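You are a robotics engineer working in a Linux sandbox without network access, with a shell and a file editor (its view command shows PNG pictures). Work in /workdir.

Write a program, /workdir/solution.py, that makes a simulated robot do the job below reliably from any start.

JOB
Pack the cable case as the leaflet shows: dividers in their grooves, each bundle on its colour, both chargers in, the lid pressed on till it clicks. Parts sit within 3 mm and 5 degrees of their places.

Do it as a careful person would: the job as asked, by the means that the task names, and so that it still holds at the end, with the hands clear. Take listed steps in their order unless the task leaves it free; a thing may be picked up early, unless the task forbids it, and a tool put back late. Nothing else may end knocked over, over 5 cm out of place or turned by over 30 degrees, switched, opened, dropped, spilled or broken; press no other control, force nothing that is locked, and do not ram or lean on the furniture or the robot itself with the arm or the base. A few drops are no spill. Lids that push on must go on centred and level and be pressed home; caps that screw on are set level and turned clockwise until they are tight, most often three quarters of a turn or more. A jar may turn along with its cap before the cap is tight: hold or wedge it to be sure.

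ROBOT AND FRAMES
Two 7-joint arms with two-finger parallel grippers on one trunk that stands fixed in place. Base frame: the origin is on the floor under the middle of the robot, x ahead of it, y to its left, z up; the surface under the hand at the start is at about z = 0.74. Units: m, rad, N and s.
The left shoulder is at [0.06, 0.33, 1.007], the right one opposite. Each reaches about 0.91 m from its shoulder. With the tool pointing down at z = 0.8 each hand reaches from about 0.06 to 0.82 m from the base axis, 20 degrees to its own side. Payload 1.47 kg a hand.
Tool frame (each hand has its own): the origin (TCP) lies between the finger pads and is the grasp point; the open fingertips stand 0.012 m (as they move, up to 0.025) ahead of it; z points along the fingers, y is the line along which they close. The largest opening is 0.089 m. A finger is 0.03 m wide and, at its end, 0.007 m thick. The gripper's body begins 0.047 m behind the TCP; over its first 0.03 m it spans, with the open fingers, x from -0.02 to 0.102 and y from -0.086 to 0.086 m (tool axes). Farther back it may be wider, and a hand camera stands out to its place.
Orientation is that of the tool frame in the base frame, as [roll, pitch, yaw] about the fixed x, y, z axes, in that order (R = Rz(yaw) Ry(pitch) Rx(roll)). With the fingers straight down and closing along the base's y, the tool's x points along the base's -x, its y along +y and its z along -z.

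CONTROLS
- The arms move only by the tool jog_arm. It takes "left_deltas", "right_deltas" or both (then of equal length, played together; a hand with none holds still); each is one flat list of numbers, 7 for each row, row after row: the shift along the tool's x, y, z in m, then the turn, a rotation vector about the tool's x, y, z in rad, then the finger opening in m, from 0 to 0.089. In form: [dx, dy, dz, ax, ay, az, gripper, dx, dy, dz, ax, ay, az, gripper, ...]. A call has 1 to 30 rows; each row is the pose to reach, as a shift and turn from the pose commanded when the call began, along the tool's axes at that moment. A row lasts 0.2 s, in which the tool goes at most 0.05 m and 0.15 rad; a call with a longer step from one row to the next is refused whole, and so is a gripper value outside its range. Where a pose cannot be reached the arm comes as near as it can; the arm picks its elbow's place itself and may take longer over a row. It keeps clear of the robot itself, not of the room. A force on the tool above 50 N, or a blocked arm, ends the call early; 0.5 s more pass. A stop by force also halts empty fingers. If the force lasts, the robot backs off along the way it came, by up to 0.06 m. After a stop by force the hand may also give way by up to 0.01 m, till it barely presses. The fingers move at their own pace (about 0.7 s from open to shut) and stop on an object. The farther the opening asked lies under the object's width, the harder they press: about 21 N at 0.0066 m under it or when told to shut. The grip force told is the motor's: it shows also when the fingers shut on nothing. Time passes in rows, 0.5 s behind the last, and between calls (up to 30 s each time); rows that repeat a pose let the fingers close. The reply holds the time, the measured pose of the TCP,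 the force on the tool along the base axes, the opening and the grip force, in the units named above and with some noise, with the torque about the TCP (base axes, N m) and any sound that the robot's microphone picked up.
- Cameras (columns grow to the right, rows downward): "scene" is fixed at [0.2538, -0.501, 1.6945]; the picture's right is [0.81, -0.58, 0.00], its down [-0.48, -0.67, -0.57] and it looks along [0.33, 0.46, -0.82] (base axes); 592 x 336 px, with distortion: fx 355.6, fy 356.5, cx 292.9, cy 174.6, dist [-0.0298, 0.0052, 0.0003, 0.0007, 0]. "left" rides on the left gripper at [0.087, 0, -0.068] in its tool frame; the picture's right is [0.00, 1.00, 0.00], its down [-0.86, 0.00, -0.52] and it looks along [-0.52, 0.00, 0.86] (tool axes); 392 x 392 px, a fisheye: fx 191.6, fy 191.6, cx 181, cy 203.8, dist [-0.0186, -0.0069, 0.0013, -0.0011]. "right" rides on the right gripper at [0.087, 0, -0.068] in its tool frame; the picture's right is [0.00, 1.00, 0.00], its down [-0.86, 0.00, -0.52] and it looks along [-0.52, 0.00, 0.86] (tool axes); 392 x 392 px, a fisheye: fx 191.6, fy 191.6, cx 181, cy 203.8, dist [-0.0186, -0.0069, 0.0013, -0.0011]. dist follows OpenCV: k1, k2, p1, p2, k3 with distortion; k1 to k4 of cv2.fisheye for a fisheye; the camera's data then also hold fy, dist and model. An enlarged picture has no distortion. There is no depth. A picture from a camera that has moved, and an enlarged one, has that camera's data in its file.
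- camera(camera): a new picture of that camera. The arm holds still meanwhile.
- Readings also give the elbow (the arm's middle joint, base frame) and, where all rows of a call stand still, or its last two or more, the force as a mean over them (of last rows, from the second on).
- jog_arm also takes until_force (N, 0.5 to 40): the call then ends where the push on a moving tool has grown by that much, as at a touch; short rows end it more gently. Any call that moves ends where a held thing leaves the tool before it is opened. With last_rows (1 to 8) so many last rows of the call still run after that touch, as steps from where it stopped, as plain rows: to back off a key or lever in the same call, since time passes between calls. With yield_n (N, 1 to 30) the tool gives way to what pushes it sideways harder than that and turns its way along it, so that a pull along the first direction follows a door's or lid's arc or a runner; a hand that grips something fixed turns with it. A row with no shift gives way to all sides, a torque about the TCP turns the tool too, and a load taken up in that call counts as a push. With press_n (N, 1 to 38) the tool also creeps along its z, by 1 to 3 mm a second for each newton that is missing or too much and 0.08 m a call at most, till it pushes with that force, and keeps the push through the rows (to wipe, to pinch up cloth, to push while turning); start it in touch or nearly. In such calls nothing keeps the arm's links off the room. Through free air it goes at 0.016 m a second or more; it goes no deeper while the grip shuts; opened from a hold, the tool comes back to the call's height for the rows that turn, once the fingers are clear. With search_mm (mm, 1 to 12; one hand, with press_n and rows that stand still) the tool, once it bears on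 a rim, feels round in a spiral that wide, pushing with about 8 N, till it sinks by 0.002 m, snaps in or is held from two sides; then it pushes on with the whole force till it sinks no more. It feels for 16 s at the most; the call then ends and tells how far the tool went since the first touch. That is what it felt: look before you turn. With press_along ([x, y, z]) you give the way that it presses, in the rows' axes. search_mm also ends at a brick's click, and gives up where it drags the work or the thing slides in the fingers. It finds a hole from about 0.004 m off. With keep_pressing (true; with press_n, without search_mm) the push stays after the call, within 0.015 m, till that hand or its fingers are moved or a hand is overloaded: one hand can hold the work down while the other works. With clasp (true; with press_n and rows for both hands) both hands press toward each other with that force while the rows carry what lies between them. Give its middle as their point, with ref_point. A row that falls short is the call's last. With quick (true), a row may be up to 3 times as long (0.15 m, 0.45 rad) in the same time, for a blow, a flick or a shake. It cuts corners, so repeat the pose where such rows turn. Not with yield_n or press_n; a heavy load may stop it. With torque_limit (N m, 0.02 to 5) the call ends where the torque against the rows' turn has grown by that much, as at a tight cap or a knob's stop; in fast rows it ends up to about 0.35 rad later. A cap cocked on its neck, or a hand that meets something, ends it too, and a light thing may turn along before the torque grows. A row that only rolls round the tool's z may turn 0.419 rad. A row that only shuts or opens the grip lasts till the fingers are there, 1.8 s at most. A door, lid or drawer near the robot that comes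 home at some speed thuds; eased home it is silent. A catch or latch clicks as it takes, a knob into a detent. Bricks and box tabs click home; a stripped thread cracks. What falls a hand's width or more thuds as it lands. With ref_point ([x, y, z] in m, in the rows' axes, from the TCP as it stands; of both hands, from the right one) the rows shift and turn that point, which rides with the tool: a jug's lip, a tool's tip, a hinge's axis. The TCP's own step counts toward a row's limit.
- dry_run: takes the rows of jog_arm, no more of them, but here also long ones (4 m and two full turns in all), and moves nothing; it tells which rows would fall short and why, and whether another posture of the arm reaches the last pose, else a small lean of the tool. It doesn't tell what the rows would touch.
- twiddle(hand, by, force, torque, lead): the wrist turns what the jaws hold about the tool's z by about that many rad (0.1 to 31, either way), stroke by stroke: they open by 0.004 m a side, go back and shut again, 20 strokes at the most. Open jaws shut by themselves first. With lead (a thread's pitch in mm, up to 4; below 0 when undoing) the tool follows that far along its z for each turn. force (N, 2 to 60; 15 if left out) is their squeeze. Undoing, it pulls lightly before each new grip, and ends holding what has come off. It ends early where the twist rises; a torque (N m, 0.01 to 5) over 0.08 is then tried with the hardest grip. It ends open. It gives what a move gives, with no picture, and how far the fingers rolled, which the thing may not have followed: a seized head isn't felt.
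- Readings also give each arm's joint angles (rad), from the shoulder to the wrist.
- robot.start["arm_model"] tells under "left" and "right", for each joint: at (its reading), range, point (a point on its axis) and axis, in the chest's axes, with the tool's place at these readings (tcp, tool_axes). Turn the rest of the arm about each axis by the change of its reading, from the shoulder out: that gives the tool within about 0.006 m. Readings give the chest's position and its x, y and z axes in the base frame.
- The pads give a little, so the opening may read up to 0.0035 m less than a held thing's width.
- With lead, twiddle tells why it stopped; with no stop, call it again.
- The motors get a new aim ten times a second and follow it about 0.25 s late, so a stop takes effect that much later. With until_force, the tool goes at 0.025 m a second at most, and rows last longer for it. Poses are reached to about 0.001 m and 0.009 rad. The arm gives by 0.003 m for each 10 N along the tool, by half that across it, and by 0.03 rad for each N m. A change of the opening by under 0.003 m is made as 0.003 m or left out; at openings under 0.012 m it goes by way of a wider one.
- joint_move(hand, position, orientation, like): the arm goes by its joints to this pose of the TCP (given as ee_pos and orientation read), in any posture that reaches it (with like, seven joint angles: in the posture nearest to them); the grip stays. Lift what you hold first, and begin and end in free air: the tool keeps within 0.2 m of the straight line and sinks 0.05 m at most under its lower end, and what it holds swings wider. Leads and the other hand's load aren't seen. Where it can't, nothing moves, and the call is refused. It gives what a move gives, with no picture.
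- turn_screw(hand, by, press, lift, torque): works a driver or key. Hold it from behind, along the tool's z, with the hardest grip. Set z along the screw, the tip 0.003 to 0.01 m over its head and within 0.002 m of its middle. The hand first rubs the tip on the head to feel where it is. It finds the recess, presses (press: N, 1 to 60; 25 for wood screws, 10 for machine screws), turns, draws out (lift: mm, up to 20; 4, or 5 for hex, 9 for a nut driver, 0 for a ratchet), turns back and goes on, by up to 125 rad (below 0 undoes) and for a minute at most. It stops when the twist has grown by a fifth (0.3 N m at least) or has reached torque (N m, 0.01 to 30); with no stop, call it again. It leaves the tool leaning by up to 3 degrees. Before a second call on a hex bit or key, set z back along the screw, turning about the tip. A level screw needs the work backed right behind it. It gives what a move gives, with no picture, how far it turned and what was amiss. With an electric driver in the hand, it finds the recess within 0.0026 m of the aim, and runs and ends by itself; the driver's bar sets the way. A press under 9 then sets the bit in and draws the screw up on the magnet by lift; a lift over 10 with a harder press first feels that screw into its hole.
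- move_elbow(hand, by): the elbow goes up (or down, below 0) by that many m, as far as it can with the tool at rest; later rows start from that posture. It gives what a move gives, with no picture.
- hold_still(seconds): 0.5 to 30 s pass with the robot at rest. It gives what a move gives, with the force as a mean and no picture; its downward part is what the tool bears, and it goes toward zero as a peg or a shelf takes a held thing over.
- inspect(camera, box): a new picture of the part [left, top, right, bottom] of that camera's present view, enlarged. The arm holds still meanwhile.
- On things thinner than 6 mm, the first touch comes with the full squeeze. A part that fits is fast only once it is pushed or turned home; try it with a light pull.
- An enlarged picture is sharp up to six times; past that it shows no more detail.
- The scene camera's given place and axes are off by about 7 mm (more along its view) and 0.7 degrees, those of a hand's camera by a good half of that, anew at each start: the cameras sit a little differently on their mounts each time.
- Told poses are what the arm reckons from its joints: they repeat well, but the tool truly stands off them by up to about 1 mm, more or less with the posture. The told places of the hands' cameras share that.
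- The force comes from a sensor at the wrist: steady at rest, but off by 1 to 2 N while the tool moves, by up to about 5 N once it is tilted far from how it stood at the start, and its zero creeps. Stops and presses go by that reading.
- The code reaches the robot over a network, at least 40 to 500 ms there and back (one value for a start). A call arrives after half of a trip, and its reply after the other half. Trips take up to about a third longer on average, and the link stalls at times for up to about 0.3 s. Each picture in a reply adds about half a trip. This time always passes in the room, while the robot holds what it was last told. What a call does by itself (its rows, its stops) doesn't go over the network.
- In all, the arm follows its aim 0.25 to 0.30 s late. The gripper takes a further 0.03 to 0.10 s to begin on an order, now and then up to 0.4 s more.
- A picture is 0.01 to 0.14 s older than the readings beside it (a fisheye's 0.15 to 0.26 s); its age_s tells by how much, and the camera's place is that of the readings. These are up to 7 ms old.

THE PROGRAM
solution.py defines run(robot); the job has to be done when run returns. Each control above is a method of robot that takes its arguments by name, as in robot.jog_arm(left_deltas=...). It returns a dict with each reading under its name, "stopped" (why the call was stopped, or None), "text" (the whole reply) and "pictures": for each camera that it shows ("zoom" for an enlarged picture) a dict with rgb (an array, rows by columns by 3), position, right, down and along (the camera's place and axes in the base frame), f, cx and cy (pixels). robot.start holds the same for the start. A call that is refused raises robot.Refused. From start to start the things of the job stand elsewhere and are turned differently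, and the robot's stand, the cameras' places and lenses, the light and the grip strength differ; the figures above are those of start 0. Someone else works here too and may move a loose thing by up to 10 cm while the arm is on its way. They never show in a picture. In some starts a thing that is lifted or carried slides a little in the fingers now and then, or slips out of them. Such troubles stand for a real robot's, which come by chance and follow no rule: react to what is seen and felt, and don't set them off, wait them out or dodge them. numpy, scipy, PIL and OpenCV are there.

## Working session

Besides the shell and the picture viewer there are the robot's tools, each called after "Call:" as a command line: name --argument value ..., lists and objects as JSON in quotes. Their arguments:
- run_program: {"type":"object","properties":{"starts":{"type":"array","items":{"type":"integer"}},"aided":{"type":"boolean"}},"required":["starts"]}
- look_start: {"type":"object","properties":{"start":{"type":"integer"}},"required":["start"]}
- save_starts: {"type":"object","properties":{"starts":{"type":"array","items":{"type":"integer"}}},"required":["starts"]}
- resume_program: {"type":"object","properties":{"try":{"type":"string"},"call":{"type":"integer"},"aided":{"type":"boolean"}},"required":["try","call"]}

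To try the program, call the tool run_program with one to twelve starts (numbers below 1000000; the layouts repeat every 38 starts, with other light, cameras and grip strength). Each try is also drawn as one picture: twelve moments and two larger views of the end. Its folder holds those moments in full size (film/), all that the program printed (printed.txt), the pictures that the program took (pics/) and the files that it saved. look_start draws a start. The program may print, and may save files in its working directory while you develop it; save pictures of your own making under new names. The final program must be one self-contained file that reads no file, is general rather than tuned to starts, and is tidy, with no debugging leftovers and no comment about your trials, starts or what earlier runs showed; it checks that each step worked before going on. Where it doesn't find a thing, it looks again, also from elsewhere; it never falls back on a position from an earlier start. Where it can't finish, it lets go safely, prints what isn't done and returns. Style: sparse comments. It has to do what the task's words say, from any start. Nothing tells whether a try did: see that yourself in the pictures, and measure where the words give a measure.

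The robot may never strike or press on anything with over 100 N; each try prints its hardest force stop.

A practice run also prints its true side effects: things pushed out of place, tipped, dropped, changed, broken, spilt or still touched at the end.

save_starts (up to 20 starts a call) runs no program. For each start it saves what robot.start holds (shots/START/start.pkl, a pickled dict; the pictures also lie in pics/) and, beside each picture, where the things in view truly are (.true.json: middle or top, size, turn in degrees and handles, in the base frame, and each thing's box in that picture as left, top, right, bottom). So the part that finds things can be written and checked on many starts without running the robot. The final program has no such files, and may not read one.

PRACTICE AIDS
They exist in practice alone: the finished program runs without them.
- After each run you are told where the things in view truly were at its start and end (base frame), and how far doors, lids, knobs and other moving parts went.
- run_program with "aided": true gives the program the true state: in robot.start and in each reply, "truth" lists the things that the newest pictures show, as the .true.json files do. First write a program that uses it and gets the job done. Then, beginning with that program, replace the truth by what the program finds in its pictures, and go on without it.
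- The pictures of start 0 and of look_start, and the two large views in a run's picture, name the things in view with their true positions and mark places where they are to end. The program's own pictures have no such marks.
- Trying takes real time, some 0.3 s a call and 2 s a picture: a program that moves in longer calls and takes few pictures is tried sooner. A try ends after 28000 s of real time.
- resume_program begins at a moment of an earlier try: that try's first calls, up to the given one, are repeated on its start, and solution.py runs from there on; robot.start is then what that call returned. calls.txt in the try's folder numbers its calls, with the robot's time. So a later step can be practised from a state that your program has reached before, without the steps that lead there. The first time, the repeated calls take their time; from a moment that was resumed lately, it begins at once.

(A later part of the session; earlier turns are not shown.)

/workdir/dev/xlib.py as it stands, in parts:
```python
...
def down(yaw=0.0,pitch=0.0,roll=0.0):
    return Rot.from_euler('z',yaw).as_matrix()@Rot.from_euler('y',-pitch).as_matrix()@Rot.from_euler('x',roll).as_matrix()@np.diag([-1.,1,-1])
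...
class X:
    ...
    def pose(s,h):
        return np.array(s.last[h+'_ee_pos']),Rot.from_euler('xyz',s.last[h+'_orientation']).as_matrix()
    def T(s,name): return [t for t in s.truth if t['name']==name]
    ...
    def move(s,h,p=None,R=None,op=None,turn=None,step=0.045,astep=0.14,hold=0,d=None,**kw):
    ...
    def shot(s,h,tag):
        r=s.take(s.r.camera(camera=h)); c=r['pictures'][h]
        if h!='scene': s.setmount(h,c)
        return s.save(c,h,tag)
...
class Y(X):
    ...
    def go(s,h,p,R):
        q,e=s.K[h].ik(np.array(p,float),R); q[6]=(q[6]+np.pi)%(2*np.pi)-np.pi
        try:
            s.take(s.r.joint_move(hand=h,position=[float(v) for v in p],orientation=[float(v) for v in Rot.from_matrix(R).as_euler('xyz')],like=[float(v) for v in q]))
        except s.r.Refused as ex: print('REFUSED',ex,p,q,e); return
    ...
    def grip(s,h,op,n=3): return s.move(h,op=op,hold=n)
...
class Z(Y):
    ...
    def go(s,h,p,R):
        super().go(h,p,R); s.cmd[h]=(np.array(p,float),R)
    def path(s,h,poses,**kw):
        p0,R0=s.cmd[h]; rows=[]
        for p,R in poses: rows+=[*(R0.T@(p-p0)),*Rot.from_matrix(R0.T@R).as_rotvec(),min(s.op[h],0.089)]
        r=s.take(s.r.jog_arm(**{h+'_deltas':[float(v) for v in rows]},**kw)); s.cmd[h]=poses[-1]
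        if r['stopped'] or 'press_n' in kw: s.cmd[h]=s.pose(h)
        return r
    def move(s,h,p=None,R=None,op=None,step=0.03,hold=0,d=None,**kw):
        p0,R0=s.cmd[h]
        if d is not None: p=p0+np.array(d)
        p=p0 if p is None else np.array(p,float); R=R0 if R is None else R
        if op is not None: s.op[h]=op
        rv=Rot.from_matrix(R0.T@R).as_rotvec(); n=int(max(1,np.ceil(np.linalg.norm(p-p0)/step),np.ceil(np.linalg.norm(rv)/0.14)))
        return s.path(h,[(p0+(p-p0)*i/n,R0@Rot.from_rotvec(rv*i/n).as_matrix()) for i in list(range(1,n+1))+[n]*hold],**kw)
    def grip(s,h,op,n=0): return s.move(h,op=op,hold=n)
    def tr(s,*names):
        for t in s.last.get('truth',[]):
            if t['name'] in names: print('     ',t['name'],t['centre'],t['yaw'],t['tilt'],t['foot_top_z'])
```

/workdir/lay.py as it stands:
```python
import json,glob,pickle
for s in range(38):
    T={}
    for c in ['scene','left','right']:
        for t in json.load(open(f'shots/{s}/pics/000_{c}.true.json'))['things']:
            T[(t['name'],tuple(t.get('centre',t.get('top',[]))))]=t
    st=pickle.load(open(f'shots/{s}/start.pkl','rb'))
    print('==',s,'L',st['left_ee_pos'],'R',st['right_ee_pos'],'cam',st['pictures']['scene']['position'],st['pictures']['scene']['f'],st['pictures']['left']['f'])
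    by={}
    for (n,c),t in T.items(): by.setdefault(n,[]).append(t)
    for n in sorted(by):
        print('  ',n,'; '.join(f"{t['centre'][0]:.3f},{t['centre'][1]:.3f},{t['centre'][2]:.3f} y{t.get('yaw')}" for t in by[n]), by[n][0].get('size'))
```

```bash
cd /workdir; cut -c1-200 runs/010_start4/printed.txt | head -30; ls runs/010_start4 runs/005_start4; cat dev/mont.py
```

```text
probe 0.006 0.008 left t 7.4 [0.7218 0.2521 0.7809] [-0.0036 -0.001   3.1396] F [0.2, -0.3, 0.1] M [0.04, 0.03, 0.0] op 0.0244 28.5 q [0.122, 0.895, -0.007, 1.25, 0.002, 0.998, 0.117] None []
 left t 8.3 [0.7212 0.2522 0.7925] [-0.0036 -0.003   3.1396] F [-0.2, -0.1, -0.4] M [0.01, -0.03, 0.0] op 0.0244 28.1 q [0.122, 0.878, -0.007, 1.248, 0.002, 1.021, 0.117] None []
      [0.719, 0.253, 0.773] -2.0 3 [0.758, 0.787]
      [0.719, 0.256, 0.761] 2.0 0 [0.748, 0.774]
probe 0.006 0.012 left t 12.9 [0.7272 0.2544 0.793 ] [0.0006 0.007  3.1376] F [-2.0, -0.9, 9.5] M [-0.1, -0.06, -0.04] op 0.0132 28.0 q [0.115, 0.89, -0.005, 1.227, 0.003, 1.018, 0.108] None []
 left t 13.7 [0.7248 0.2561 0.7961] [-0.0016 -0.002   3.1376] F [-0.2, 0.4, -0.1] M [-0.06, -0.02, 0.0] op 0.0 21.7 q [0.113, 0.883, -0.005, 1.229, 0.003, 1.031, 0.106] stopped in row 1 (left hand): t
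      [0.729, 0.252, 0.761] 10.0 0 [0.748, 0.774]
      [0.729, 0.252, 0.761] 10.0 0 [0.748, 0.774]
probe 0.006 0.014 left t 18.0 [0.7376 0.2513 0.7934] [0.0006 0.01   3.1376] F [0.3, -0.4, 6.5] M [0.0, -0.09, 0.0] op 0.0 22.2 q [0.119, 0.935, -0.005, 1.145, 0.003, 1.052, 0.112] None []
 left t 19.0 [0.7351 0.2518 0.7986] [-0.0016  0.      3.1386] F [-0.1, 0.0, 0.0] M [-0.02, -0.02, 0.01] op 0.0 23.1 q [0.119, 0.927, -0.005, 1.141, 0.003, 1.073, 0.112] stopped in row 1 (left hand): t
      [0.732, 0.252, 0.761] 2.0 0 [0.748, 0.774]
      [0.732, 0.252, 0.761] 2.0 0 [0.748, 0.774]
probe 0.006 0.016 left t 23.3 [0.7396 0.2521 0.7936] [-0.0004  0.007   3.1376] F [0.3, -0.2, 5.0] M [0.02, -0.05, -0.01] op 0.0 22.1 q [0.117, 0.948, -0.005, 1.121, 0.002, 1.066, 0.11] None []
 left t 24.2 [0.7378 0.2522 0.8003] [-0.0016 -0.002   3.1386] F [-0.1, -0.3, -0.5] M [0.05, -0.01, 0.0] op 0.0 22.6 q [0.117, 0.939, -0.003, 1.115, 0.002, 1.089, 0.11] stopped in row 1 (left hand): th
      [0.733, 0.252, 0.761] 4.0 0 [0.748, 0.774]
      [0.733, 0.252, 0.761] 4.0 0 [0.748, 0.774]
probe -0.04 0.0205 left t 32.4 [0.6936 0.2512 0.7964] [-0.0006  0.002   3.1386] F [0.1, -0.2, 4.1] M [0.01, 0.0, -0.01] op 0.0 10.0 q [0.126, 0.761, -0.003, 1.442, 0.002, 0.937, 0.119] None []
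 left t 33.4 [0.6924 0.2516 0.8053] [-0.0016 -0.004   3.1376] F [-0.2, -0.1, 0.0] M [0.01, -0.02, -0.01] op 0.0004 0.1 q [0.126, 0.747, -0.003, 1.44, 0.002, 0.958, 0.119] stopped in row 1 (left hand):
      [0.732, 0.247, 0.761] -19.0 0 [0.748, 0.774]
      [0.732, 0.247, 0.761] -19.0 0 [0.748, 0.774]
runs/005_start4:
calls.txt
film
film.png
pics
printed.txt
saved.pkl
solution.py
x00_leaf.png
x01_leaf0.png
x02_leaf1.png
x03_leaf2.png
x04_leaf3.png
x05_leaf4.png
x06_leaf5.png
x07_case.png
x08_caseL.png
x09_groove.png
x10_groove.png
x11_blue.png
x12_red.png
x13_purple.png
x14_case.png
x15_bay.png
x16_bay.png
x17_bay.png
x18_handle.png
x19_lidcorner.png
x20_rack.png
x21_ch.png

runs/010_start4:
calls.txt
film
film.png
pics
printed.txt
saved.pkl
solution.py
x00_probe.png
x01_drop.png
x02_probe.png
x03_drop.png
x04_probe.png
x05_drop.png
x06_probe.png
x07_drop.png
x08_probe.png
x09_drop.png
import sys,glob
from PIL import Image, ImageDraw
def mont(files,out,cols=4,scale=1.0):
    ims=[Image.open(f).convert('RGB') for f in files]
    ims=[im.resize((int(im.width*scale),int(im.height*scale)),Image.LANCZOS) for im in ims]
    w=max(i.width for i in ims); h=max(i.height for i in ims); rows=-(-len(ims)//cols)
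    W=Image.new('RGB',(w*min(cols,len(ims)),h*rows))
    for i,(im,f) in enumerate(zip(ims,files)):
        ImageDraw.Draw(im).text((2,2),f.split('/')[-1][:-4],fill=(255,255,0)); W.paste(im,(i%cols*w,i//cols*h))
    W.save(out)
if __name__=='__main__':
    mont(sys.argv[4:],sys.argv[1],int(sys.argv[2]),float(sys.argv[3]))
```

```bash
cd /workdir; python3 dev/mont.py /tmp/a.png 4 1.0 runs/005_start4/x1[1-3]*.png runs/010_start4/x0[0-3]*.png runs/010_start4/x08*.png
```

```text
(no output)
```

View /tmp/a.png

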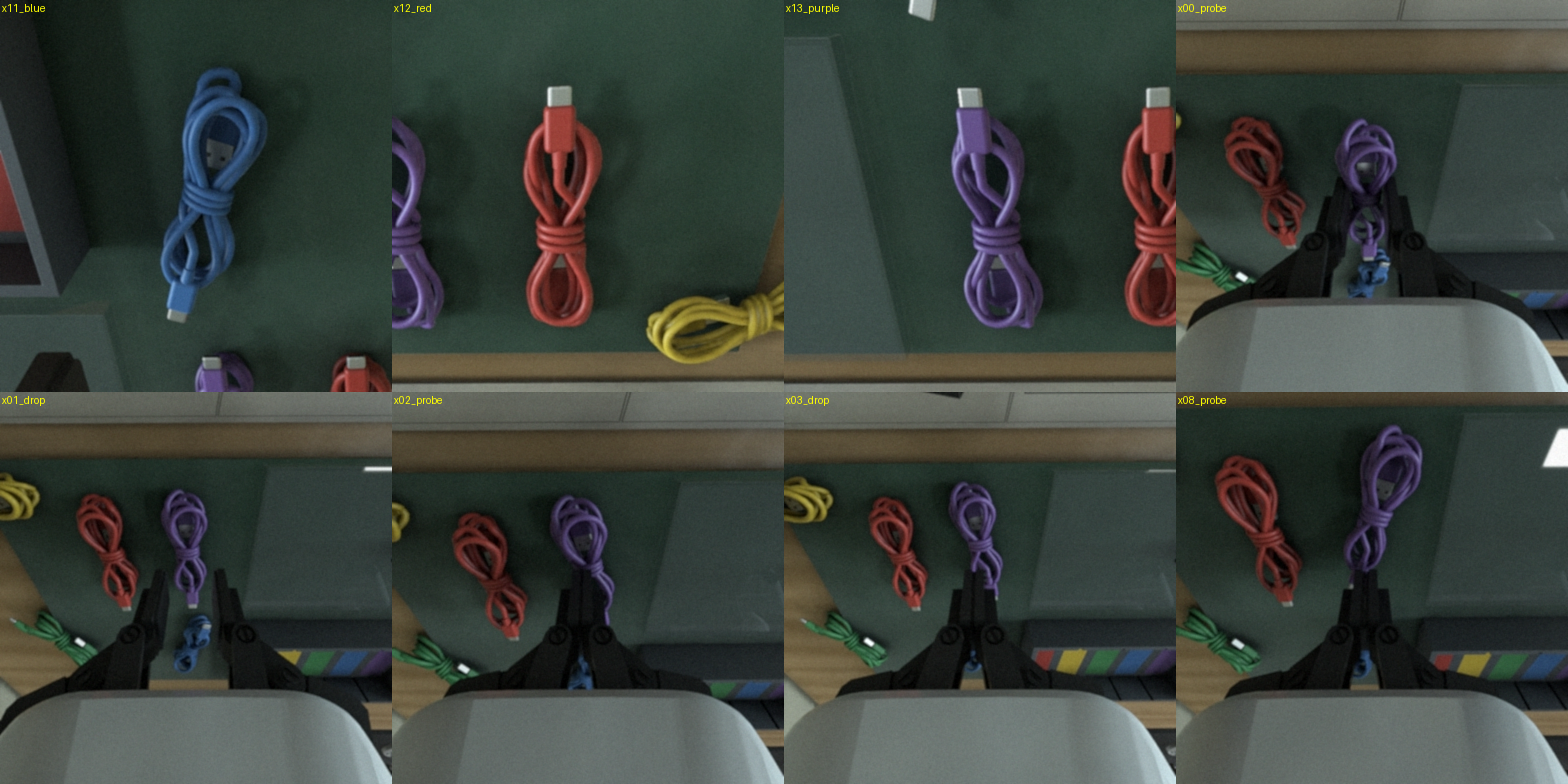

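```bash
cd /workdir/dev; cat > e7.py <<'E'
def run(robot):
    x=Z(robot); c=np.array(x.T('cable case')[0]['centre']); c[2]=0.748; c[0]=round((c[0]-0.0445)*20)/20+0.0445
    def near(p,name='cable bundle'):
        t=min([t for t in x.last['truth'] if t['name']==name],key=lambda t:np.linalg.norm(np.array(t['centre'][:2])-p[:2])); return t
    def fmt(t,o): return f"{np.round((np.array(t['centre'])-o)*1000,0)} y{t['yaw']:.0f} t{t['tilt']}"
    h='left'; x.go('right',[0.34,-0.33,1.0],down(0.5))
    B=[t for t in x.T('cable bundle') if t['tilt']==0]; B.sort(key=lambda t:np.hypot(t['centre'][0]-0.06,t['centre'][1]-0.33)); t=B[0]; print(t)
    def pick(t,z0,tip,dx=0.0055):
        a=np.radians(t['yaw']); w=np.array(t['centre'])+dx*np.array([np.cos(a),np.sin(a),0]); R=down(a+np.pi)
        if np.linalg.norm(x.cmd[h][0]-w)>0.1: x.go(h,[w[0],w[1],0.86],R)
        x.move(h,[w[0],w[1],x.cmd[h][0][2]],R,op=0.038); x.move(h,[w[0],w[1],z0+tip+0.025]); x.grip(h,0)
    pick(t,0.748,0.008); x.move(h,d=[0,0,0.08]); W=c+[0,0.04,0]
    x.go(h,W+[0.0055,0,0.11],down(np.pi)); x.shot(h,'a')
    tip=0.008
    for tipn,do in [(8,6)]*3+[(8,3)]*3+[(8,30)]*3+[(5,6)]*3+[(10,6)]*3+[(8,6)]:
        x.move(h,W+[0.0055,0,0.0265+0.025],down(np.pi)); w=x.last[h+'_opening']; a=fmt(near(W),W)
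        x.grip(h,w+do/1000); t=near(W); print(f'tip {tip*1000:.0f} open +{do} w {w*1000:.1f}',a,'->',fmt(t,W))
        if len(x.saved)<2: x.shot(h,'b'); t=near(W); print(fmt(t,W))
        tip=tipn/1000; pick(t,0.752,tip)
    x.tr('cable case')
E
cat xlib.py kin.py e7.py > ../solution.py; python3 ../lay.py 2>/dev/null | head -12
```

```text
(no output)
```

Call:
run_program --starts '[4,5]' --aided true

```text
start 4: the program ran to its end; ended at 108 s after 89 calls; force stops 0; side effects: cc hank blue is still touched; picture: runs/011_start4/film.png
truly, at the start (base frame, m): case divider middle [0.51, -0.24, 0.766], turned -90.0 degrees; case divider middle [0.546, -0.24, 0.766], turned -90.0 degrees; case divider middle [0.582, -0.24, 0.766], turned -90.0 degrees; case divider middle [0.618, -0.24, 0.766], turned -90.0 degrees; cable bundle middle [0.716, 0.321, 0.761], turned 3.0 degrees; cable bundle middle [0.764, 0.421, 0.758], turned -79.0 degrees; cable bundle middle [0.592, 0.418, 0.757], turned -140.0 degrees; cable bundle middle [0.585, 0.254, 0.761], turned 162.0 degrees; cable bundle middle [0.716, 0.252, 0.761], turned 0.0 degrees; travel charger middle [0.678, -0.214, 0.759], turned -83.0 degrees; travel charger middle [0.668, -0.288, 0.759], turned 113.0 degrees; case lid middle [0.718, 0.04, 0.762], turned -90.0 degrees; cable case middle [0.545, 0.04, 0.766], turned -90.0 degrees; green work board middle [0.628, 0.04, 0.75], turned -90.0 degrees; orange t-shirt middle [0.537, -0.485, 0.767], its own corners (two of the hem, then the upper outer ends) [[0.528, -0.524, 0.746], [0.546, -0.538, 0.745], [0.628, -0.492, 0.746], [0.458, -0.581, 0.745]], the middle of its top edge [0.488, -0.481, 0.745], 25% lying open; laundry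 basket middle [0.55, -0.492, 0.76], turned -90.0 degrees
truly, at the end (base frame, m): case divider middle [0.51, -0.24, 0.766], turned -90.0 degrees; case divider middle [0.546, -0.24, 0.766], turned -90.0 degrees; case divider middle [0.582, -0.24, 0.766], turned -90.0 degrees; case divider middle [0.618, -0.24, 0.766], turned -90.0 degrees; cable bundle middle [0.716, 0.321, 0.761], turned 3.0 degrees; cable bundle middle [0.764, 0.422, 0.758], turned -79.0 degrees; cable bundle middle [0.592, 0.418, 0.757], turned -140.0 degrees; cable bundle middle [0.544, 0.083, 0.765], turned 0.0 degrees; cable bundle middle [0.716, 0.252, 0.761], turned 0.0 degrees; travel charger middle [0.678, -0.214, 0.759], turned -83.0 degrees; travel charger middle [0.668, -0.288, 0.759], turned 113.0 degrees; case lid middle [0.718, 0.04, 0.762], turned -90.0 degrees; cable case middle [0.545, 0.04, 0.766], turned -90.0 degrees; green work board middle [0.628, 0.04, 0.75], turned -90.0 degrees; orange t-shirt middle [0.537, -0.485, 0.767], its own corners (two of the hem, then the upper outer ends) [[0.528, -0.524, 0.746], [0.546, -0.538, 0.745], [0.628, -0.492, 0.746], [0.458, -0.581, 0.745]], the middle of its top edge [0.488, -0.481, 0.745], 25% lying open; laundry basket middle [0.55, -0.492, 0.76], turned -90.0 degrees
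{'name': 'cable bundle', 'centre': [0.585, 0.254, 0.761], 'size': [0.112, 0.032, 0.026], 'yaw': 162.0, 'tilt': 0, 'foot_top_z': [0.748, 0.774]}
tip 8 open +6 w 24.0 [-0. -1. 32.] y0 t1 -> [ 3.  0. 17.] y4 t0
[ 3.  0. 17.] y4 t0
tip 8 open +6 w 23.6 [-0. -1. 31.] y-1 t1 -> [ 3. -1. 17.] y5 t0
tip 8 open +6 w 24.0 [-0. -1. 31.] y0 t1 -> [ 3.  0. 17.] y3 t0
tip 8 open +3 w 24.0 [-0. -1. 31.] y0 t2 -> [ 4. -1. 17.] y5 t0
tip 8 open +3 w 23.6 [ 1. -1. 31.] y-1 t2 -> [ 3.  0. 17.] y5 t0
tip 8 open +3 w 24.0 [-0. -1. 31.] y0 t2 -> [ 3. -1. 17.] y4 t0
tip 8 open +30 w 24.0 [ 1. -1. 31.] y0 t1 -> [ 2.  2. 17.] y0 t0
tip 8 open +30 w 24.0 [-0. -1. 31.] y0 t0 -> [ 4.  0. 17.] y5 t0
tip 8 open +30 w 24.0 [-0. -1. 31.] y0 t1 -> [ 3.  0. 17.] y4 t0
tip 8 open +6 w 24.0 [ 1. -1. 31.] y-1 t1 -> [ 4. -1. 17.] y4 t0
tip 5 open +6 w 24.0 [-0. -1. 34.] y0 t1 -> [ 4.  2. 17.] y5 t0
tip 5 open +6 w 24.4 [-0. -1. 34.] y0 t1 -> [ 3.  0. 17.] y4 t0
tip 5 open +6 w 24.0 [ 1. -1. 34.] y-1 t1 -> [ 3. -3. 17.] y6 t0
tip 10 open +6 w 23.2 [-0. -2. 29.] y0 t3 -> [-0.  4. 17.] y0 t0
tip 10 open +6 w 23.6 [-0. -2. 28.] y0 t3 -> [ 1.  3. 17.] y0 t0
tip 10 open +6 w 23.6 [-0. -1. 28.] y0 t2 -> [-0.  4. 17.] y0 t0
      cable case [0.545, 0.04, 0.766] -90.0 0 [0.748, 0.784]

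start 5: the program ran to its end; ended at 106 s after 89 calls; force stops 0; side effects: cc hank green is still touched; picture: runs/011_start5/film.png
truly, at the start (base frame, m): case divider middle [0.51, -0.29, 0.766], turned -90.0 degrees; case divider middle [0.546, -0.29, 0.766], turned -90.0 degrees; case divider middle [0.582, -0.29, 0.766], turned -90.0 degrees; case divider middle [0.618, -0.29, 0.766], turned -90.0 degrees; cable bundle middle [0.716, 0.271, 0.761], turned 3.0 degrees; cable bundle middle [0.691, 0.384, 0.753], turned -5.0 degrees; cable bundle middle [0.567, 0.34, 0.761], turned 125.0 degrees; cable bundle middle [0.561, 0.225, 0.761], turned -5.0 degrees; cable bundle middle [0.716, 0.202, 0.761], turned 0.0 degrees; travel charger middle [0.7, -0.231, 0.759], turned 83.0 degrees; travel charger middle [0.715, -0.335, 0.759], turned -85.0 degrees; case lid middle [0.718, -0.01, 0.762], turned -90.0 degrees; cable case middle [0.544, -0.01, 0.766], turned -90.0 degrees; green work board middle [0.628, -0.01, 0.75], turned -90.0 degrees; orange t-shirt middle [0.537, -0.535, 0.767], its own corners (two of the hem, then the upper outer ends) [[0.528, -0.574, 0.746], [0.546, -0.588, 0.745], [0.628, -0.542, 0.746], [0.458, -0.631, 0.745]], the middle of its top edge [0.488, -0.531, 0.745], 25% lying open
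truly, at the end (base frame, m): case divider middle [0.51, -0.29, 0.766], turned -90.0 degrees; case divider middle [0.546, -0.29, 0.766], turned -90.0 degrees; case divider middle [0.582, -0.29, 0.766], turned -90.0 degrees; case divider middle [0.618, -0.29, 0.766], turned -90.0 degrees; cable bundle middle [0.716, 0.271, 0.761], turned 3.0 degrees; cable bundle middle [0.691, 0.384, 0.753], turned -5.0 degrees; cable bundle middle [0.547, 0.027, 0.765], turned 3.0 degrees; cable bundle middle [0.561, 0.225, 0.761], turned -5.0 degrees; cable bundle middle [0.716, 0.202, 0.761], turned 0.0 degrees; travel charger middle [0.7, -0.231, 0.759], turned 83.0 degrees; travel charger middle [0.715, -0.335, 0.759], turned -85.0 degrees; case lid middle [0.718, -0.01, 0.762], turned -90.0 degrees; cable case middle [0.544, -0.01, 0.766], turned -90.0 degrees; green work board middle [0.628, -0.01, 0.75], turned -90.0 degrees; orange t-shirt middle [0.537, -0.535, 0.767], its own corners (two of the hem, then the upper outer ends) [[0.528, -0.574, 0.746], [0.546, -0.588, 0.745], [0.628, -0.542, 0.746], [0.458, -0.631, 0.745]], the middle of its top edge [0.488, -0.531, 0.745], 25% lying open; laundry basket middle [0.55, -0.542, 0.76], turned -90.0 degrees
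{'name': 'cable bundle', 'centre': [0.567, 0.34, 0.761], 'size': [0.111, 0.033, 0.026], 'yaw': 125.0, 'tilt': 0, 'foot_top_z': [0.748, 0.774]}
tip 8 open +6 w 22.9 [ 2. -3. 31.] y0 t4 -> [ 4.  2. 17.] y2 t0
[ 4.  2. 17.] y2 t0
tip 8 open +6 w 21.6 [ 2. -2. 30.] y1 t16 -> [ 2. -2. 16.] y2 t16
tip 8 open +6 w 22.0 [-0. -2. 31.] y1 t15 -> [ 2.  3. 17.] y4 t0
tip 8 open +3 w 21.6 [ 2. -2. 30.] y1 t16 -> [ 3. -3. 16.] y2 t16
tip 8 open +3 w 22.0 [ 1. -2. 31.] y1 t13 -> [ 2.  3. 17.] y2 t0
tip 8 open +3 w 21.6 [ 2. -2. 31.] y1 t15 -> [ 3. -1. 16.] y4 t16
tip 8 open +30 w 22.0 [ 1. -2. 31.] y2 t16 -> [ 4.  4. 17.] y4 t0
tip 8 open +30 w 21.6 [ 1. -2. 32.] y1 t15 -> [ 2. -2. 16.] y2 t16
tip 8 open +30 w 22.3 [-0. -2. 30.] y2 t15 -> [ 3.  3. 17.] y5 t0
tip 8 open +6 w 22.0 [ 2. -2. 31.] y0 t10 -> [ 3.  3. 17.] y3 t0
tip 5 open +6 w 23.2 [ 1. -2. 33.] y0 t3 -> [ 5.  3. 17.] y0 t0
tip 5 open +6 w 22.0 [ 1. -2. 34.] y1 t11 -> [-1.  4. 17.] y5 t0
tip 5 open +6 w 23.2 [ 1. -2. 34.] y0 t4 -> [ 4.  3. 17.] y2 t0
tip 10 open +6 w 21.2 [ 2. -2. 29.] y1 t18 -> [ 3.  4. 17.] y2 t0
tip 10 open +6 w 21.6 [ 1. -2. 28.] y1 t15 -> [ 3.  3. 17.] y1 t0
tip 10 open +6 w 21.2 [ 1. -3. 29.] y1 t15 -> [ 3. -1. 16.] y2 t16
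      cable case [0.544, -0.01, 0.766] -90.0 0 [0.748, 0.784]
```

```bash
cd /workdir; python3 - <<'E'
import json,glob,collections
C=collections.Counter()
for s in range(38):
    f=glob.glob(f'shots/{s}/pics/*scene*.true.json') or glob.glob(f'shots/{s}/*scene*.true.json')
    T=json.load(open(f[0]))
    T=T if isinstance(T,list) else T.get('things',T)
    B=[t for t in T if t['name']=='cable bundle']
    if s==0: print(B[0])
    print(s,' | '.join(f"{'x'.join(str(round(v*1000)) for v in t['size'])} t{t['tilt']} z{t['centre'][2]*1000:.0f}" for t in B))
E
```

```text
{'name': 'cable bundle', 'centre': [0.765, 0.31, 0.761], 'size': [0.112, 0.031, 0.026], 'yaw': -71.0, 'tilt': 0, 'foot_top_z': [0.748, 0.774], 'box': [264, 100, 290, 118]}
0 112x31x26 t0 z761 | 111x33x26 t0 z761 | 111x33x26 t0 z761 | 112x32x26 t0 z761 | 112x35x26 t0 z761
1 112x31x26 t0 z761 | 111x33x26 t10 z758 | 111x33x26 t0 z761 | 112x32x26 t0 z761 | 112x35x26 t0 z761
2 112x31x26 t0 z761 | 111x33x26 t6 z758 | 111x33x26 t6 z758 | 112x32x26 t0 z761 | 112x35x26 t0 z761
3 112x31x26 t0 z761 | 111x33x26 t0 z761 | 111x33x26 t20 z757 | 112x32x26 t0 z761 | 112x35x26 t0 z761
4 112x31x26 t0 z761 | 111x33x26 t6 z758 | 111x33x26 t31 z757 | 112x32x26 t0 z761 | 112x35x26 t0 z761
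5 112x31x26 t0 z761 | 111x33x26 t7 z753 | 111x33x26 t0 z761 | 112x32x26 t0 z761 | 112x35x26 t0 z761
6 112x31x26 t0 z761 | 111x33x26 t0 z761 | 111x33x26 t7 z757 | 112x32x26 t0 z761 | 112x35x26 t0 z761
7 112x31x26 t0 z761 | 111x33x26 t0 z761 | 111x33x26 t0 z761 | 112x32x26 t0 z761 | 112x35x26 t0 z761
8 112x31x26 t0 z761 | 111x33x26 t0 z761 | 111x33x26 t7 z757 | 112x32x26 t0 z761 | 112x35x26 t0 z761
9 112x31x26 t0 z761 | 111x33x26 t0 z761 | 111x33x26 t6 z761 | 112x32x26 t0 z761 | 112x35x26 t0 z761
10 112x31x26 t0 z761 | 111x33x26 t0 z761 | 111x33x26 t10 z758 | 112x32x26 t0 z761 | 112x35x26 t0 z761
11 112x31x26 t0 z761 | 111x33x26 t8 z757 | 111x33x26 t6 z760 | 112x32x26 t0 z761 | 112x35x26 t0 z761
12 112x31x26 t0 z761 | 111x33x26 t0 z761 | 111x33x26 t23 z757 | 112x32x26 t0 z761 | 112x35x26 t0 z761
13 112x31x26 t0 z761 | 111x33x26 t0 z761 | 111x33x26 t0 z761 | 112x32x26 t0 z761 | 112x35x26 t0 z761
14 112x31x26 t0 z761 | 111x33x26 t0 z761 | 111x33x26 t0 z761 | 112x32x26 t0 z761 | 112x35x26 t0 z761
15 112x31x26 t2 z760 | 111x33x26 t8 z758 | 111x33x26 t0 z761 | 112x32x26 t0 z761 | 112x35x26 t0 z761
16 112x31x26 t0 z761 | 111x33x26 t8 z757 | 111x33x26 t0 z761 | 112x32x26 t0 z761 | 112x35x26 t0 z761
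17 112x31x26 t0 z761 | 111x33x26 t8 z757 | 111x33x26 t0 z761 | 112x32x26 t0 z761 | 112x35x26 t0 z761
18 112x31x26 t0 z761 | 111x33x26 t0 z761 | 111x33x26 t0 z761 | 112x32x26 t0 z761 | 112x35x26 t0 z761
19 112x31x26 t0 z761 | 111x33x26 t6 z757 | 111x33x26 t6 z758 | 112x32x26 t0 z761 | 112x35x26 t0 z761
20 112x31x26 t0 z761 | 111x33x26 t6 z758 | 111x33x26 t18 z757 | 112x32x26 t0 z761 | 112x35x26 t0 z761
21 112x31x26 t0 z761 | 111x33x26 t5 z757 | 111x33x26 t0 z761 | 112x32x26 t0 z761 | 112x35x26 t0 z761
22 112x31x26 t0 z761 | 111x33x26 t2 z753 | 111x33x26 t0 z761 | 112x32x26 t0 z761 | 112x35x26 t0 z761
23 112x31x26 t0 z761 | 111x33x26 t28 z755 | 111x33x26 t8 z760 | 112x32x26 t0 z761 | 112x35x26 t0 z761
24 112x31x26 t0 z761 | 111x33x26 t0 z761 | 111x33x26 t20 z757 | 112x32x26 t0 z761 | 112x35x26 t0 z761
25 112x31x26 t0 z761 | 111x33x26 t0 z761 | 111x33x26 t0 z761 | 112x32x26 t0 z761 | 112x35x26 t0 z761
26 112x31x26 t3 z759 | 111x33x26 t8 z757 | 111x33x26 t18 z759 | 112x32x26 t0 z761 | 112x35x26 t0 z761
27 112x31x26 t0 z761 | 111x33x26 t6 z758 | 111x33x26 t0 z761 | 112x32x26 t0 z761 | 112x35x26 t7 z758
28 112x31x26 t0 z761 | 111x33x26 t0 z761 | 111x33x26 t7 z757 | 112x32x26 t167 z752 | 112x35x26 t0 z761
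29 112x31x26 t0 z761 | 111x33x26 t19 z759 | 111x33x26 t6 z758 | 112x32x26 t0 z761 | 112x35x26 t0 z761
30 112x31x26 t0 z761 | 111x33x26 t0 z761 | 111x33x26 t7 z759 | 112x32x26 t0 z761 | 112x35x26 t0 z761
31 112x31x26 t0 z761 | 111x33x26 t8 z757 | 111x33x26 t0 z761 | 112x32x26 t0 z761 | 112x35x26 t0 z761
32 112x31x26 t0 z761 | 111x33x26 t8 z757 | 111x33x26 t6 z758 | 112x32x26 t0 z761 | 112x35x26 t0 z761
33 112x31x26 t0 z761 | 111x33x26 t0 z761 | 111x33x26 t10 z760 | 112x32x26 t0 z761 | 112x35x26 t0 z761
34 112x31x26 t0 z761 | 111x33x26 t6 z758 | 111x33x26 t0 z761 | 112x32x26 t0 z761 | 112x35x26 t0 z761
35 112x31x26 t0 z761 | 111x33x26 t17 z758 | 111x33x26 t22 z757 | 112x32x26 t0 z761 | 112x35x26 t0 z761
36 112x31x26 t0 z761 | 111x33x26 t0 z761 | 111x33x26 t7 z757 | 112x32x26 t0 z761 | 112x35x26 t0 z761
37 112x31x26 t0 z761 | 111x33x26 t0 z761 | 111x33x26 t0 z761 | 112x32x26 t0 z761 | 112x35x26 t0 z761
```

```bash
cd /workdir/dev; cat > e8.py <<'E'
def run(robot):
    x=Z(robot); c=np.array(x.T('cable case')[0]['centre'])
    def near(p,name='cable bundle'):
        t=min([t for t in x.last['truth'] if t['name']==name],key=lambda t:np.linalg.norm(np.array(t['centre'][:2])-p[:2])); return t
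    def fmt(t,o): return f"{np.round((np.array(t['centre'])-o)*1000,0)} y{t['yaw']:.0f} t{t['tilt']}"
    h='left'; x.go('right',[0.34,-0.33,1.0],down(0.5))
    B=x.T('cable bundle'); t=B[4] if c[1]>0.02 else B[2]; print(t)
    def pick(t,z0,tip,dx=0.0055):
        a=np.radians(t['yaw']); w=np.array(t['centre'])+dx*np.array([np.cos(a),np.sin(a),0]); R=down(a+np.pi)
        x.go(h,[w[0],w[1],0.86],R)
        x.move(h,[w[0],w[1],x.cmd[h][0][2]],R,op=0.038); x.move(h,[w[0],w[1],z0+tip+0.025]); x.grip(h,0)
    W=np.array([0.43,0.33,0.74])
    def lay(t,z0,a):
        pick(t,z0,0.004); x.move(h,d=[0,0,0.08]); x.go(h,W+[0,0,0.11],down(np.pi+a)); x.move(h,W+[0,0,0.0292]); x.grip(h,0.038); x.move(h,d=[0,0,0.06]); x.shot(h,'lay'); print(fmt(near(W),W))
    R=down(np.pi,-0.75); off=R@[-0.015,0,0.025]
    def probe(u,v):
        t=near(W); a=np.radians(t['yaw']); p=np.array(t['centre'])+Rot.from_euler('z',a).apply([u/1000,v/1000,0]); p[2]=0.74
        x.path(h,[(np.r_[x.cmd[h][0][:2],0.772-off[2]],R),(p+[0,0,0.032]-off,R),(p+[0,0,0.029]-off,R)])
        r=x.move(h,p+[0,0,0.006]-off,step=0.0012,until_force=1.2); t2=near(W)
        print(f"u {u} v {v} h {(x.pose(h)[0]+off-p)[2]*1000:.1f} F {r[h+'_force']}", np.round(Rot.from_euler('z',-a).apply(np.array(t2['centre'])-t['centre'])*1000),t2['yaw']-t['yaw'],t2['tilt'])
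    lay(t,0.748,0); x.grip(h,0); x.go(h,W+[0,0,0.06]-off,R)
    x.move(h,W+[0,0.05,0.06]-off); x.move(h,W+[0,0.05,0.008]-off); x.move(h,W+[0,0.05,-0.004]-off,step=0.0012,until_force=1.2); print('floor',(x.pose(h)[0]+off-W)*1000)
    for u in range(-60,61,6): probe(u,0)
    x.move(h,d=[0,0,0.06]); lay(near(W),0.74,np.pi/2); x.grip(h,0); x.go(h,W+[0,0,0.06]-off,R)
    for u in (-46,5,35):
        for v in (-16,-12,-8,-4,0,4,8,12,16): probe(u,v)
    x.move(h,d=[0,0,0.06])
E
cat xlib.py kin.py e8.py > ../solution.py
```

```text
(no output)
```

Call:
run_program --starts '[4,5]' --aided true

```text
start 4: the program crashed; ended at 32 s after 17 calls; force stops 0; side effects: none; picture: runs/012_start4/film.png
truly, at the start (base frame, m): case divider middle [0.51, -0.24, 0.766], turned -90.0 degrees; case divider middle [0.546, -0.24, 0.766], turned -90.0 degrees; case divider middle [0.582, -0.24, 0.766], turned -90.0 degrees; case divider middle [0.618, -0.24, 0.766], turned -90.0 degrees; cable bundle middle [0.716, 0.321, 0.761], turned 3.0 degrees; cable bundle middle [0.764, 0.421, 0.758], turned -79.0 degrees; cable bundle middle [0.592, 0.418, 0.757], turned -140.0 degrees; cable bundle middle [0.585, 0.254, 0.761], turned 162.0 degrees; cable bundle middle [0.716, 0.252, 0.761], turned 0.0 degrees; travel charger middle [0.678, -0.214, 0.759], turned -83.0 degrees; travel charger middle [0.668, -0.288, 0.759], turned 113.0 degrees; case lid middle [0.718, 0.04, 0.762], turned -90.0 degrees; cable case middle [0.545, 0.04, 0.766], turned -90.0 degrees; green work board middle [0.628, 0.04, 0.75], turned -90.0 degrees; orange t-shirt middle [0.537, -0.485, 0.767], its own corners (two of the hem, then the upper outer ends) [[0.528, -0.524, 0.746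], [0.546, -0.538, 0.745], [0.628, -0.492, 0.746], [0.458, -0.581, 0.745]], the middle of its top edge [0.488, -0.481, 0.745], 25% lying open; laundry basket middle [0.55, -0.492, 0.76], turned -90.0 degrees
truly, at the end (base frame, m): case divider middle [0.51, -0.24, 0.766], turned -90.0 degrees; case divider middle [0.546, -0.24, 0.766], turned -90.0 degrees; case divider middle [0.582, -0.24, 0.766], turned -90.0 degrees; case divider middle [0.618, -0.24, 0.766], turned -90.0 degrees; cable bundle middle [0.716, 0.321, 0.761], turned 3.0 degrees; cable bundle middle [0.764, 0.421, 0.758], turned -79.0 degrees; cable bundle middle [0.592, 0.418, 0.757], turned -140.0 degrees; cable bundle middle [0.585, 0.254, 0.761], turned 162.0 degrees; cable bundle middle [0.43, 0.331, 0.757], turned -2.0 degrees; travel charger middle [0.678, -0.214, 0.759], turned -83.0 degrees; travel charger middle [0.668, -0.288, 0.759], turned 113.0 degrees; case lid middle [0.718, 0.04, 0.762], turned -90.0 degrees; orange t-shirt middle [0.537, -0.485, 0.767], its own corners (two of the hem, then the upper outer ends) [[0.528, -0.524, 0.746], [0.546, -0.538, 0.745], [0.628, -0.492, 0.746], [0.458, -0.581, 0.745]], the middle of its top edge [0.488, -0.481, 0.745], 25% lying open; laundry basket middle [0.55, -0.492, 0.76], turned -90.0 degrees; cable case middle [0.545, 0.04, 0.766], turned -90.0 degrees; green work board middle [0.628, 0.04, 0.75], turned -90.0 degrees
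{'name': 'cable bundle', 'centre': [0.716, 0.252, 0.761], 'size': [0.112, 0.035, 0.026], 'yaw': 0.0, 'tilt': 0, 'foot_top_z': [0.748, 0.774]}
[ 0.  1. 17.] y-2 t7
floor [ 0.1656 49.7    -0.7168]
Traceback (most recent call last):
  File "solution.py", line 155, in run
    for u in range(-60,61,6): probe(u,0)
                              ~~~~~^^^^^
  File "solution.py", line 150, in probe
    x.path(h,[(np.r_[x.cmd[h][0][:2],0.772-off[2]],R),(p+[0,0,0.032]-off,R),(p+[0,0,0.029]-off,R)])
    ~~~~~~^^^^^^^^^^^^^^^^^^^^^^^^^^^^^^^^^^^^^^^^^^^^^^^^^^^^^^^^^^^^^^^^^^^^^^^^^^^^^^^^^^^^^^^^^
  File "solution.py", line 92, in path
    r=s.take(s.r.jog_arm(**{h+'_deltas':[float(v) for v in rows]},**kw)); s.cmd[h]=poses[-1]
             ~~~~~~~~~~~^^^^^^^^^^^^^^^^^^^^^^^^^^^^^^^^^^^^^^^^^^^^^^^
Refused: row 2 steps farther than a row can; nothing moved

start 5: the program crashed; ended at 33 s after 17 calls; force stops 0; side effects: none; picture: runs/012_start5/film.png
truly, at the start (base frame, m): case divider middle [0.51, -0.29, 0.766], turned -90.0 degrees; case divider middle [0.546, -0.29, 0.766], turned -90.0 degrees; case divider middle [0.582, -0.29, 0.766], turned -90.0 degrees; case divider middle [0.618, -0.29, 0.766], turned -90.0 degrees; cable bundle middle [0.716, 0.271, 0.761], turned 3.0 degrees; cable bundle middle [0.691, 0.384, 0.753], turned -5.0 degrees; cable bundle middle [0.567, 0.34, 0.761], turned 125.0 degrees; cable bundle middle [0.561, 0.225, 0.761], turned -5.0 degrees; cable bundle middle [0.716, 0.202, 0.761], turned 0.0 degrees; travel charger middle [0.7, -0.231, 0.759], turned 83.0 degrees; travel charger middle [0.715, -0.335, 0.759], turned -85.0 degrees; case lid middle [0.718, -0.01, 0.762], turned -90.0 degrees; cable case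 middle [0.544, -0.01, 0.766], turned -90.0 degrees; green work board middle [0.628, -0.01, 0.75], turned -90.0 degrees; orange t-shirt middle [0.537, -0.535, 0.767], its own corners (two of the hem, then the upper outer ends) [[0.528, -0.574, 0.746], [0.546, -0.588, 0.745], [0.628, -0.542, 0.746], [0.458, -0.631, 0.745]], the middle of its top edge [0.488, -0.531, 0.745], 25% lying open
truly, at the end (base frame, m): case divider middle [0.51, -0.29, 0.766], turned -90.0 degrees; case divider middle [0.546, -0.29, 0.766], turned -90.0 degrees; case divider middle [0.582, -0.29, 0.766], turned -90.0 degrees; case divider middle [0.618, -0.29, 0.766], turned -90.0 degrees; cable bundle middle [0.716, 0.271, 0.761], turned 3.0 degrees; cable bundle middle [0.691, 0.384, 0.753], turned -5.0 degrees; cable bundle middle [0.428, 0.33, 0.757], turned 0.0 degrees; cable bundle middle [0.561, 0.225, 0.761], turned -5.0 degrees; cable bundle middle [0.716, 0.202, 0.761], turned 0.0 degrees; travel charger middle [0.7, -0.231, 0.759], turned 83.0 degrees; travel charger middle [0.715, -0.335, 0.759], turned -85.0 degrees; case lid middle [0.718, -0.01, 0.762], turned -90.0 degrees; orange t-shirt middle [0.537, -0.535, 0.767], its own corners (two of the hem, then the upper outer ends) [[0.528, -0.574, 0.746], [0.546, -0.588, 0.745], [0.628, -0.542, 0.746], [0.458, -0.631, 0.745]], the middle of its top edge [0.488, -0.531, 0.745], 25% lying open; laundry basket middle [0.55, -0.542, 0.76], turned -90.0 degrees; cable case middle [0.545, -0.01, 0.766], turned -90.0 degrees; green work board middle [0.628, -0.01, 0.75], turned -90.0 degrees
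{'name': 'cable bundle', 'centre': [0.567, 0.34, 0.761], 'size': [0.111, 0.033, 0.026], 'yaw': 125.0, 'tilt': 0, 'foot_top_z': [0.748, 0.774]}
[-2.  0. 17.] y0 t7
floor [ 0.0656 50.     -0.6168]
Traceback (most recent call last):
  File "solution.py", line 155, in run
    for u in range(-60,61,6): probe(u,0)
                              ~~~~~^^^^^
  File "solution.py", line 150, in probe
    x.path(h,[(np.r_[x.cmd[h][0][:2],0.772-off[2]],R),(p+[0,0,0.032]-off,R),(p+[0,0,0.029]-off,R)])
    ~~~~~~^^^^^^^^^^^^^^^^^^^^^^^^^^^^^^^^^^^^^^^^^^^^^^^^^^^^^^^^^^^^^^^^^^^^^^^^^^^^^^^^^^^^^^^^^
  File "solution.py", line 92, in path
    r=s.take(s.r.jog_arm(**{h+'_deltas':[float(v) for v in rows]},**kw)); s.cmd[h]=poses[-1]
             ~~~~~~~~~~~^^^^^^^^^^^^^^^^^^^^^^^^^^^^^^^^^^^^^^^^^^^^^^^
Refused: row 2 steps farther than a row can; nothing moved
```

```bash
cd /workdir/dev; sed -i 's/W=np.array(\[0.43,0.33,0.74\])/W=np.array([0.38,0.33,0.74])/; s/x.path(h,\[(np.r_\[x.cmd\[h\]\[0\]\[:2\],0.772-off\[2\]\],R),(p+\[0,0,0.032\]-off,R),(p+\[0,0,0.029\]-off,R)\])/a0=np.r_[x.cmd[h][0][:2],0.772-off[2]]; a1=p+[0,0,0.032]-off; x.path(h,[(a0,R),((2*a0+a1)\/3,R),((a0+2*a1)\/3,R),(a1,R),(p+[0,0,0.029]-off,R)])/' e8.py; cat xlib.py kin.py e8.py > ../solution.py; grep -n "a0=" e8.py
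```

```text
18:        a0=np.r_[x.cmd[h][0][:2],0.772-off[2]]; a1=p+[0,0,0.032]-off; x.path(h,[(a0,R),((2*a0+a1)/3,R),((a0+2*a1)/3,R),(a1,R),(p+[0,0,0.029]-off,R)])
```

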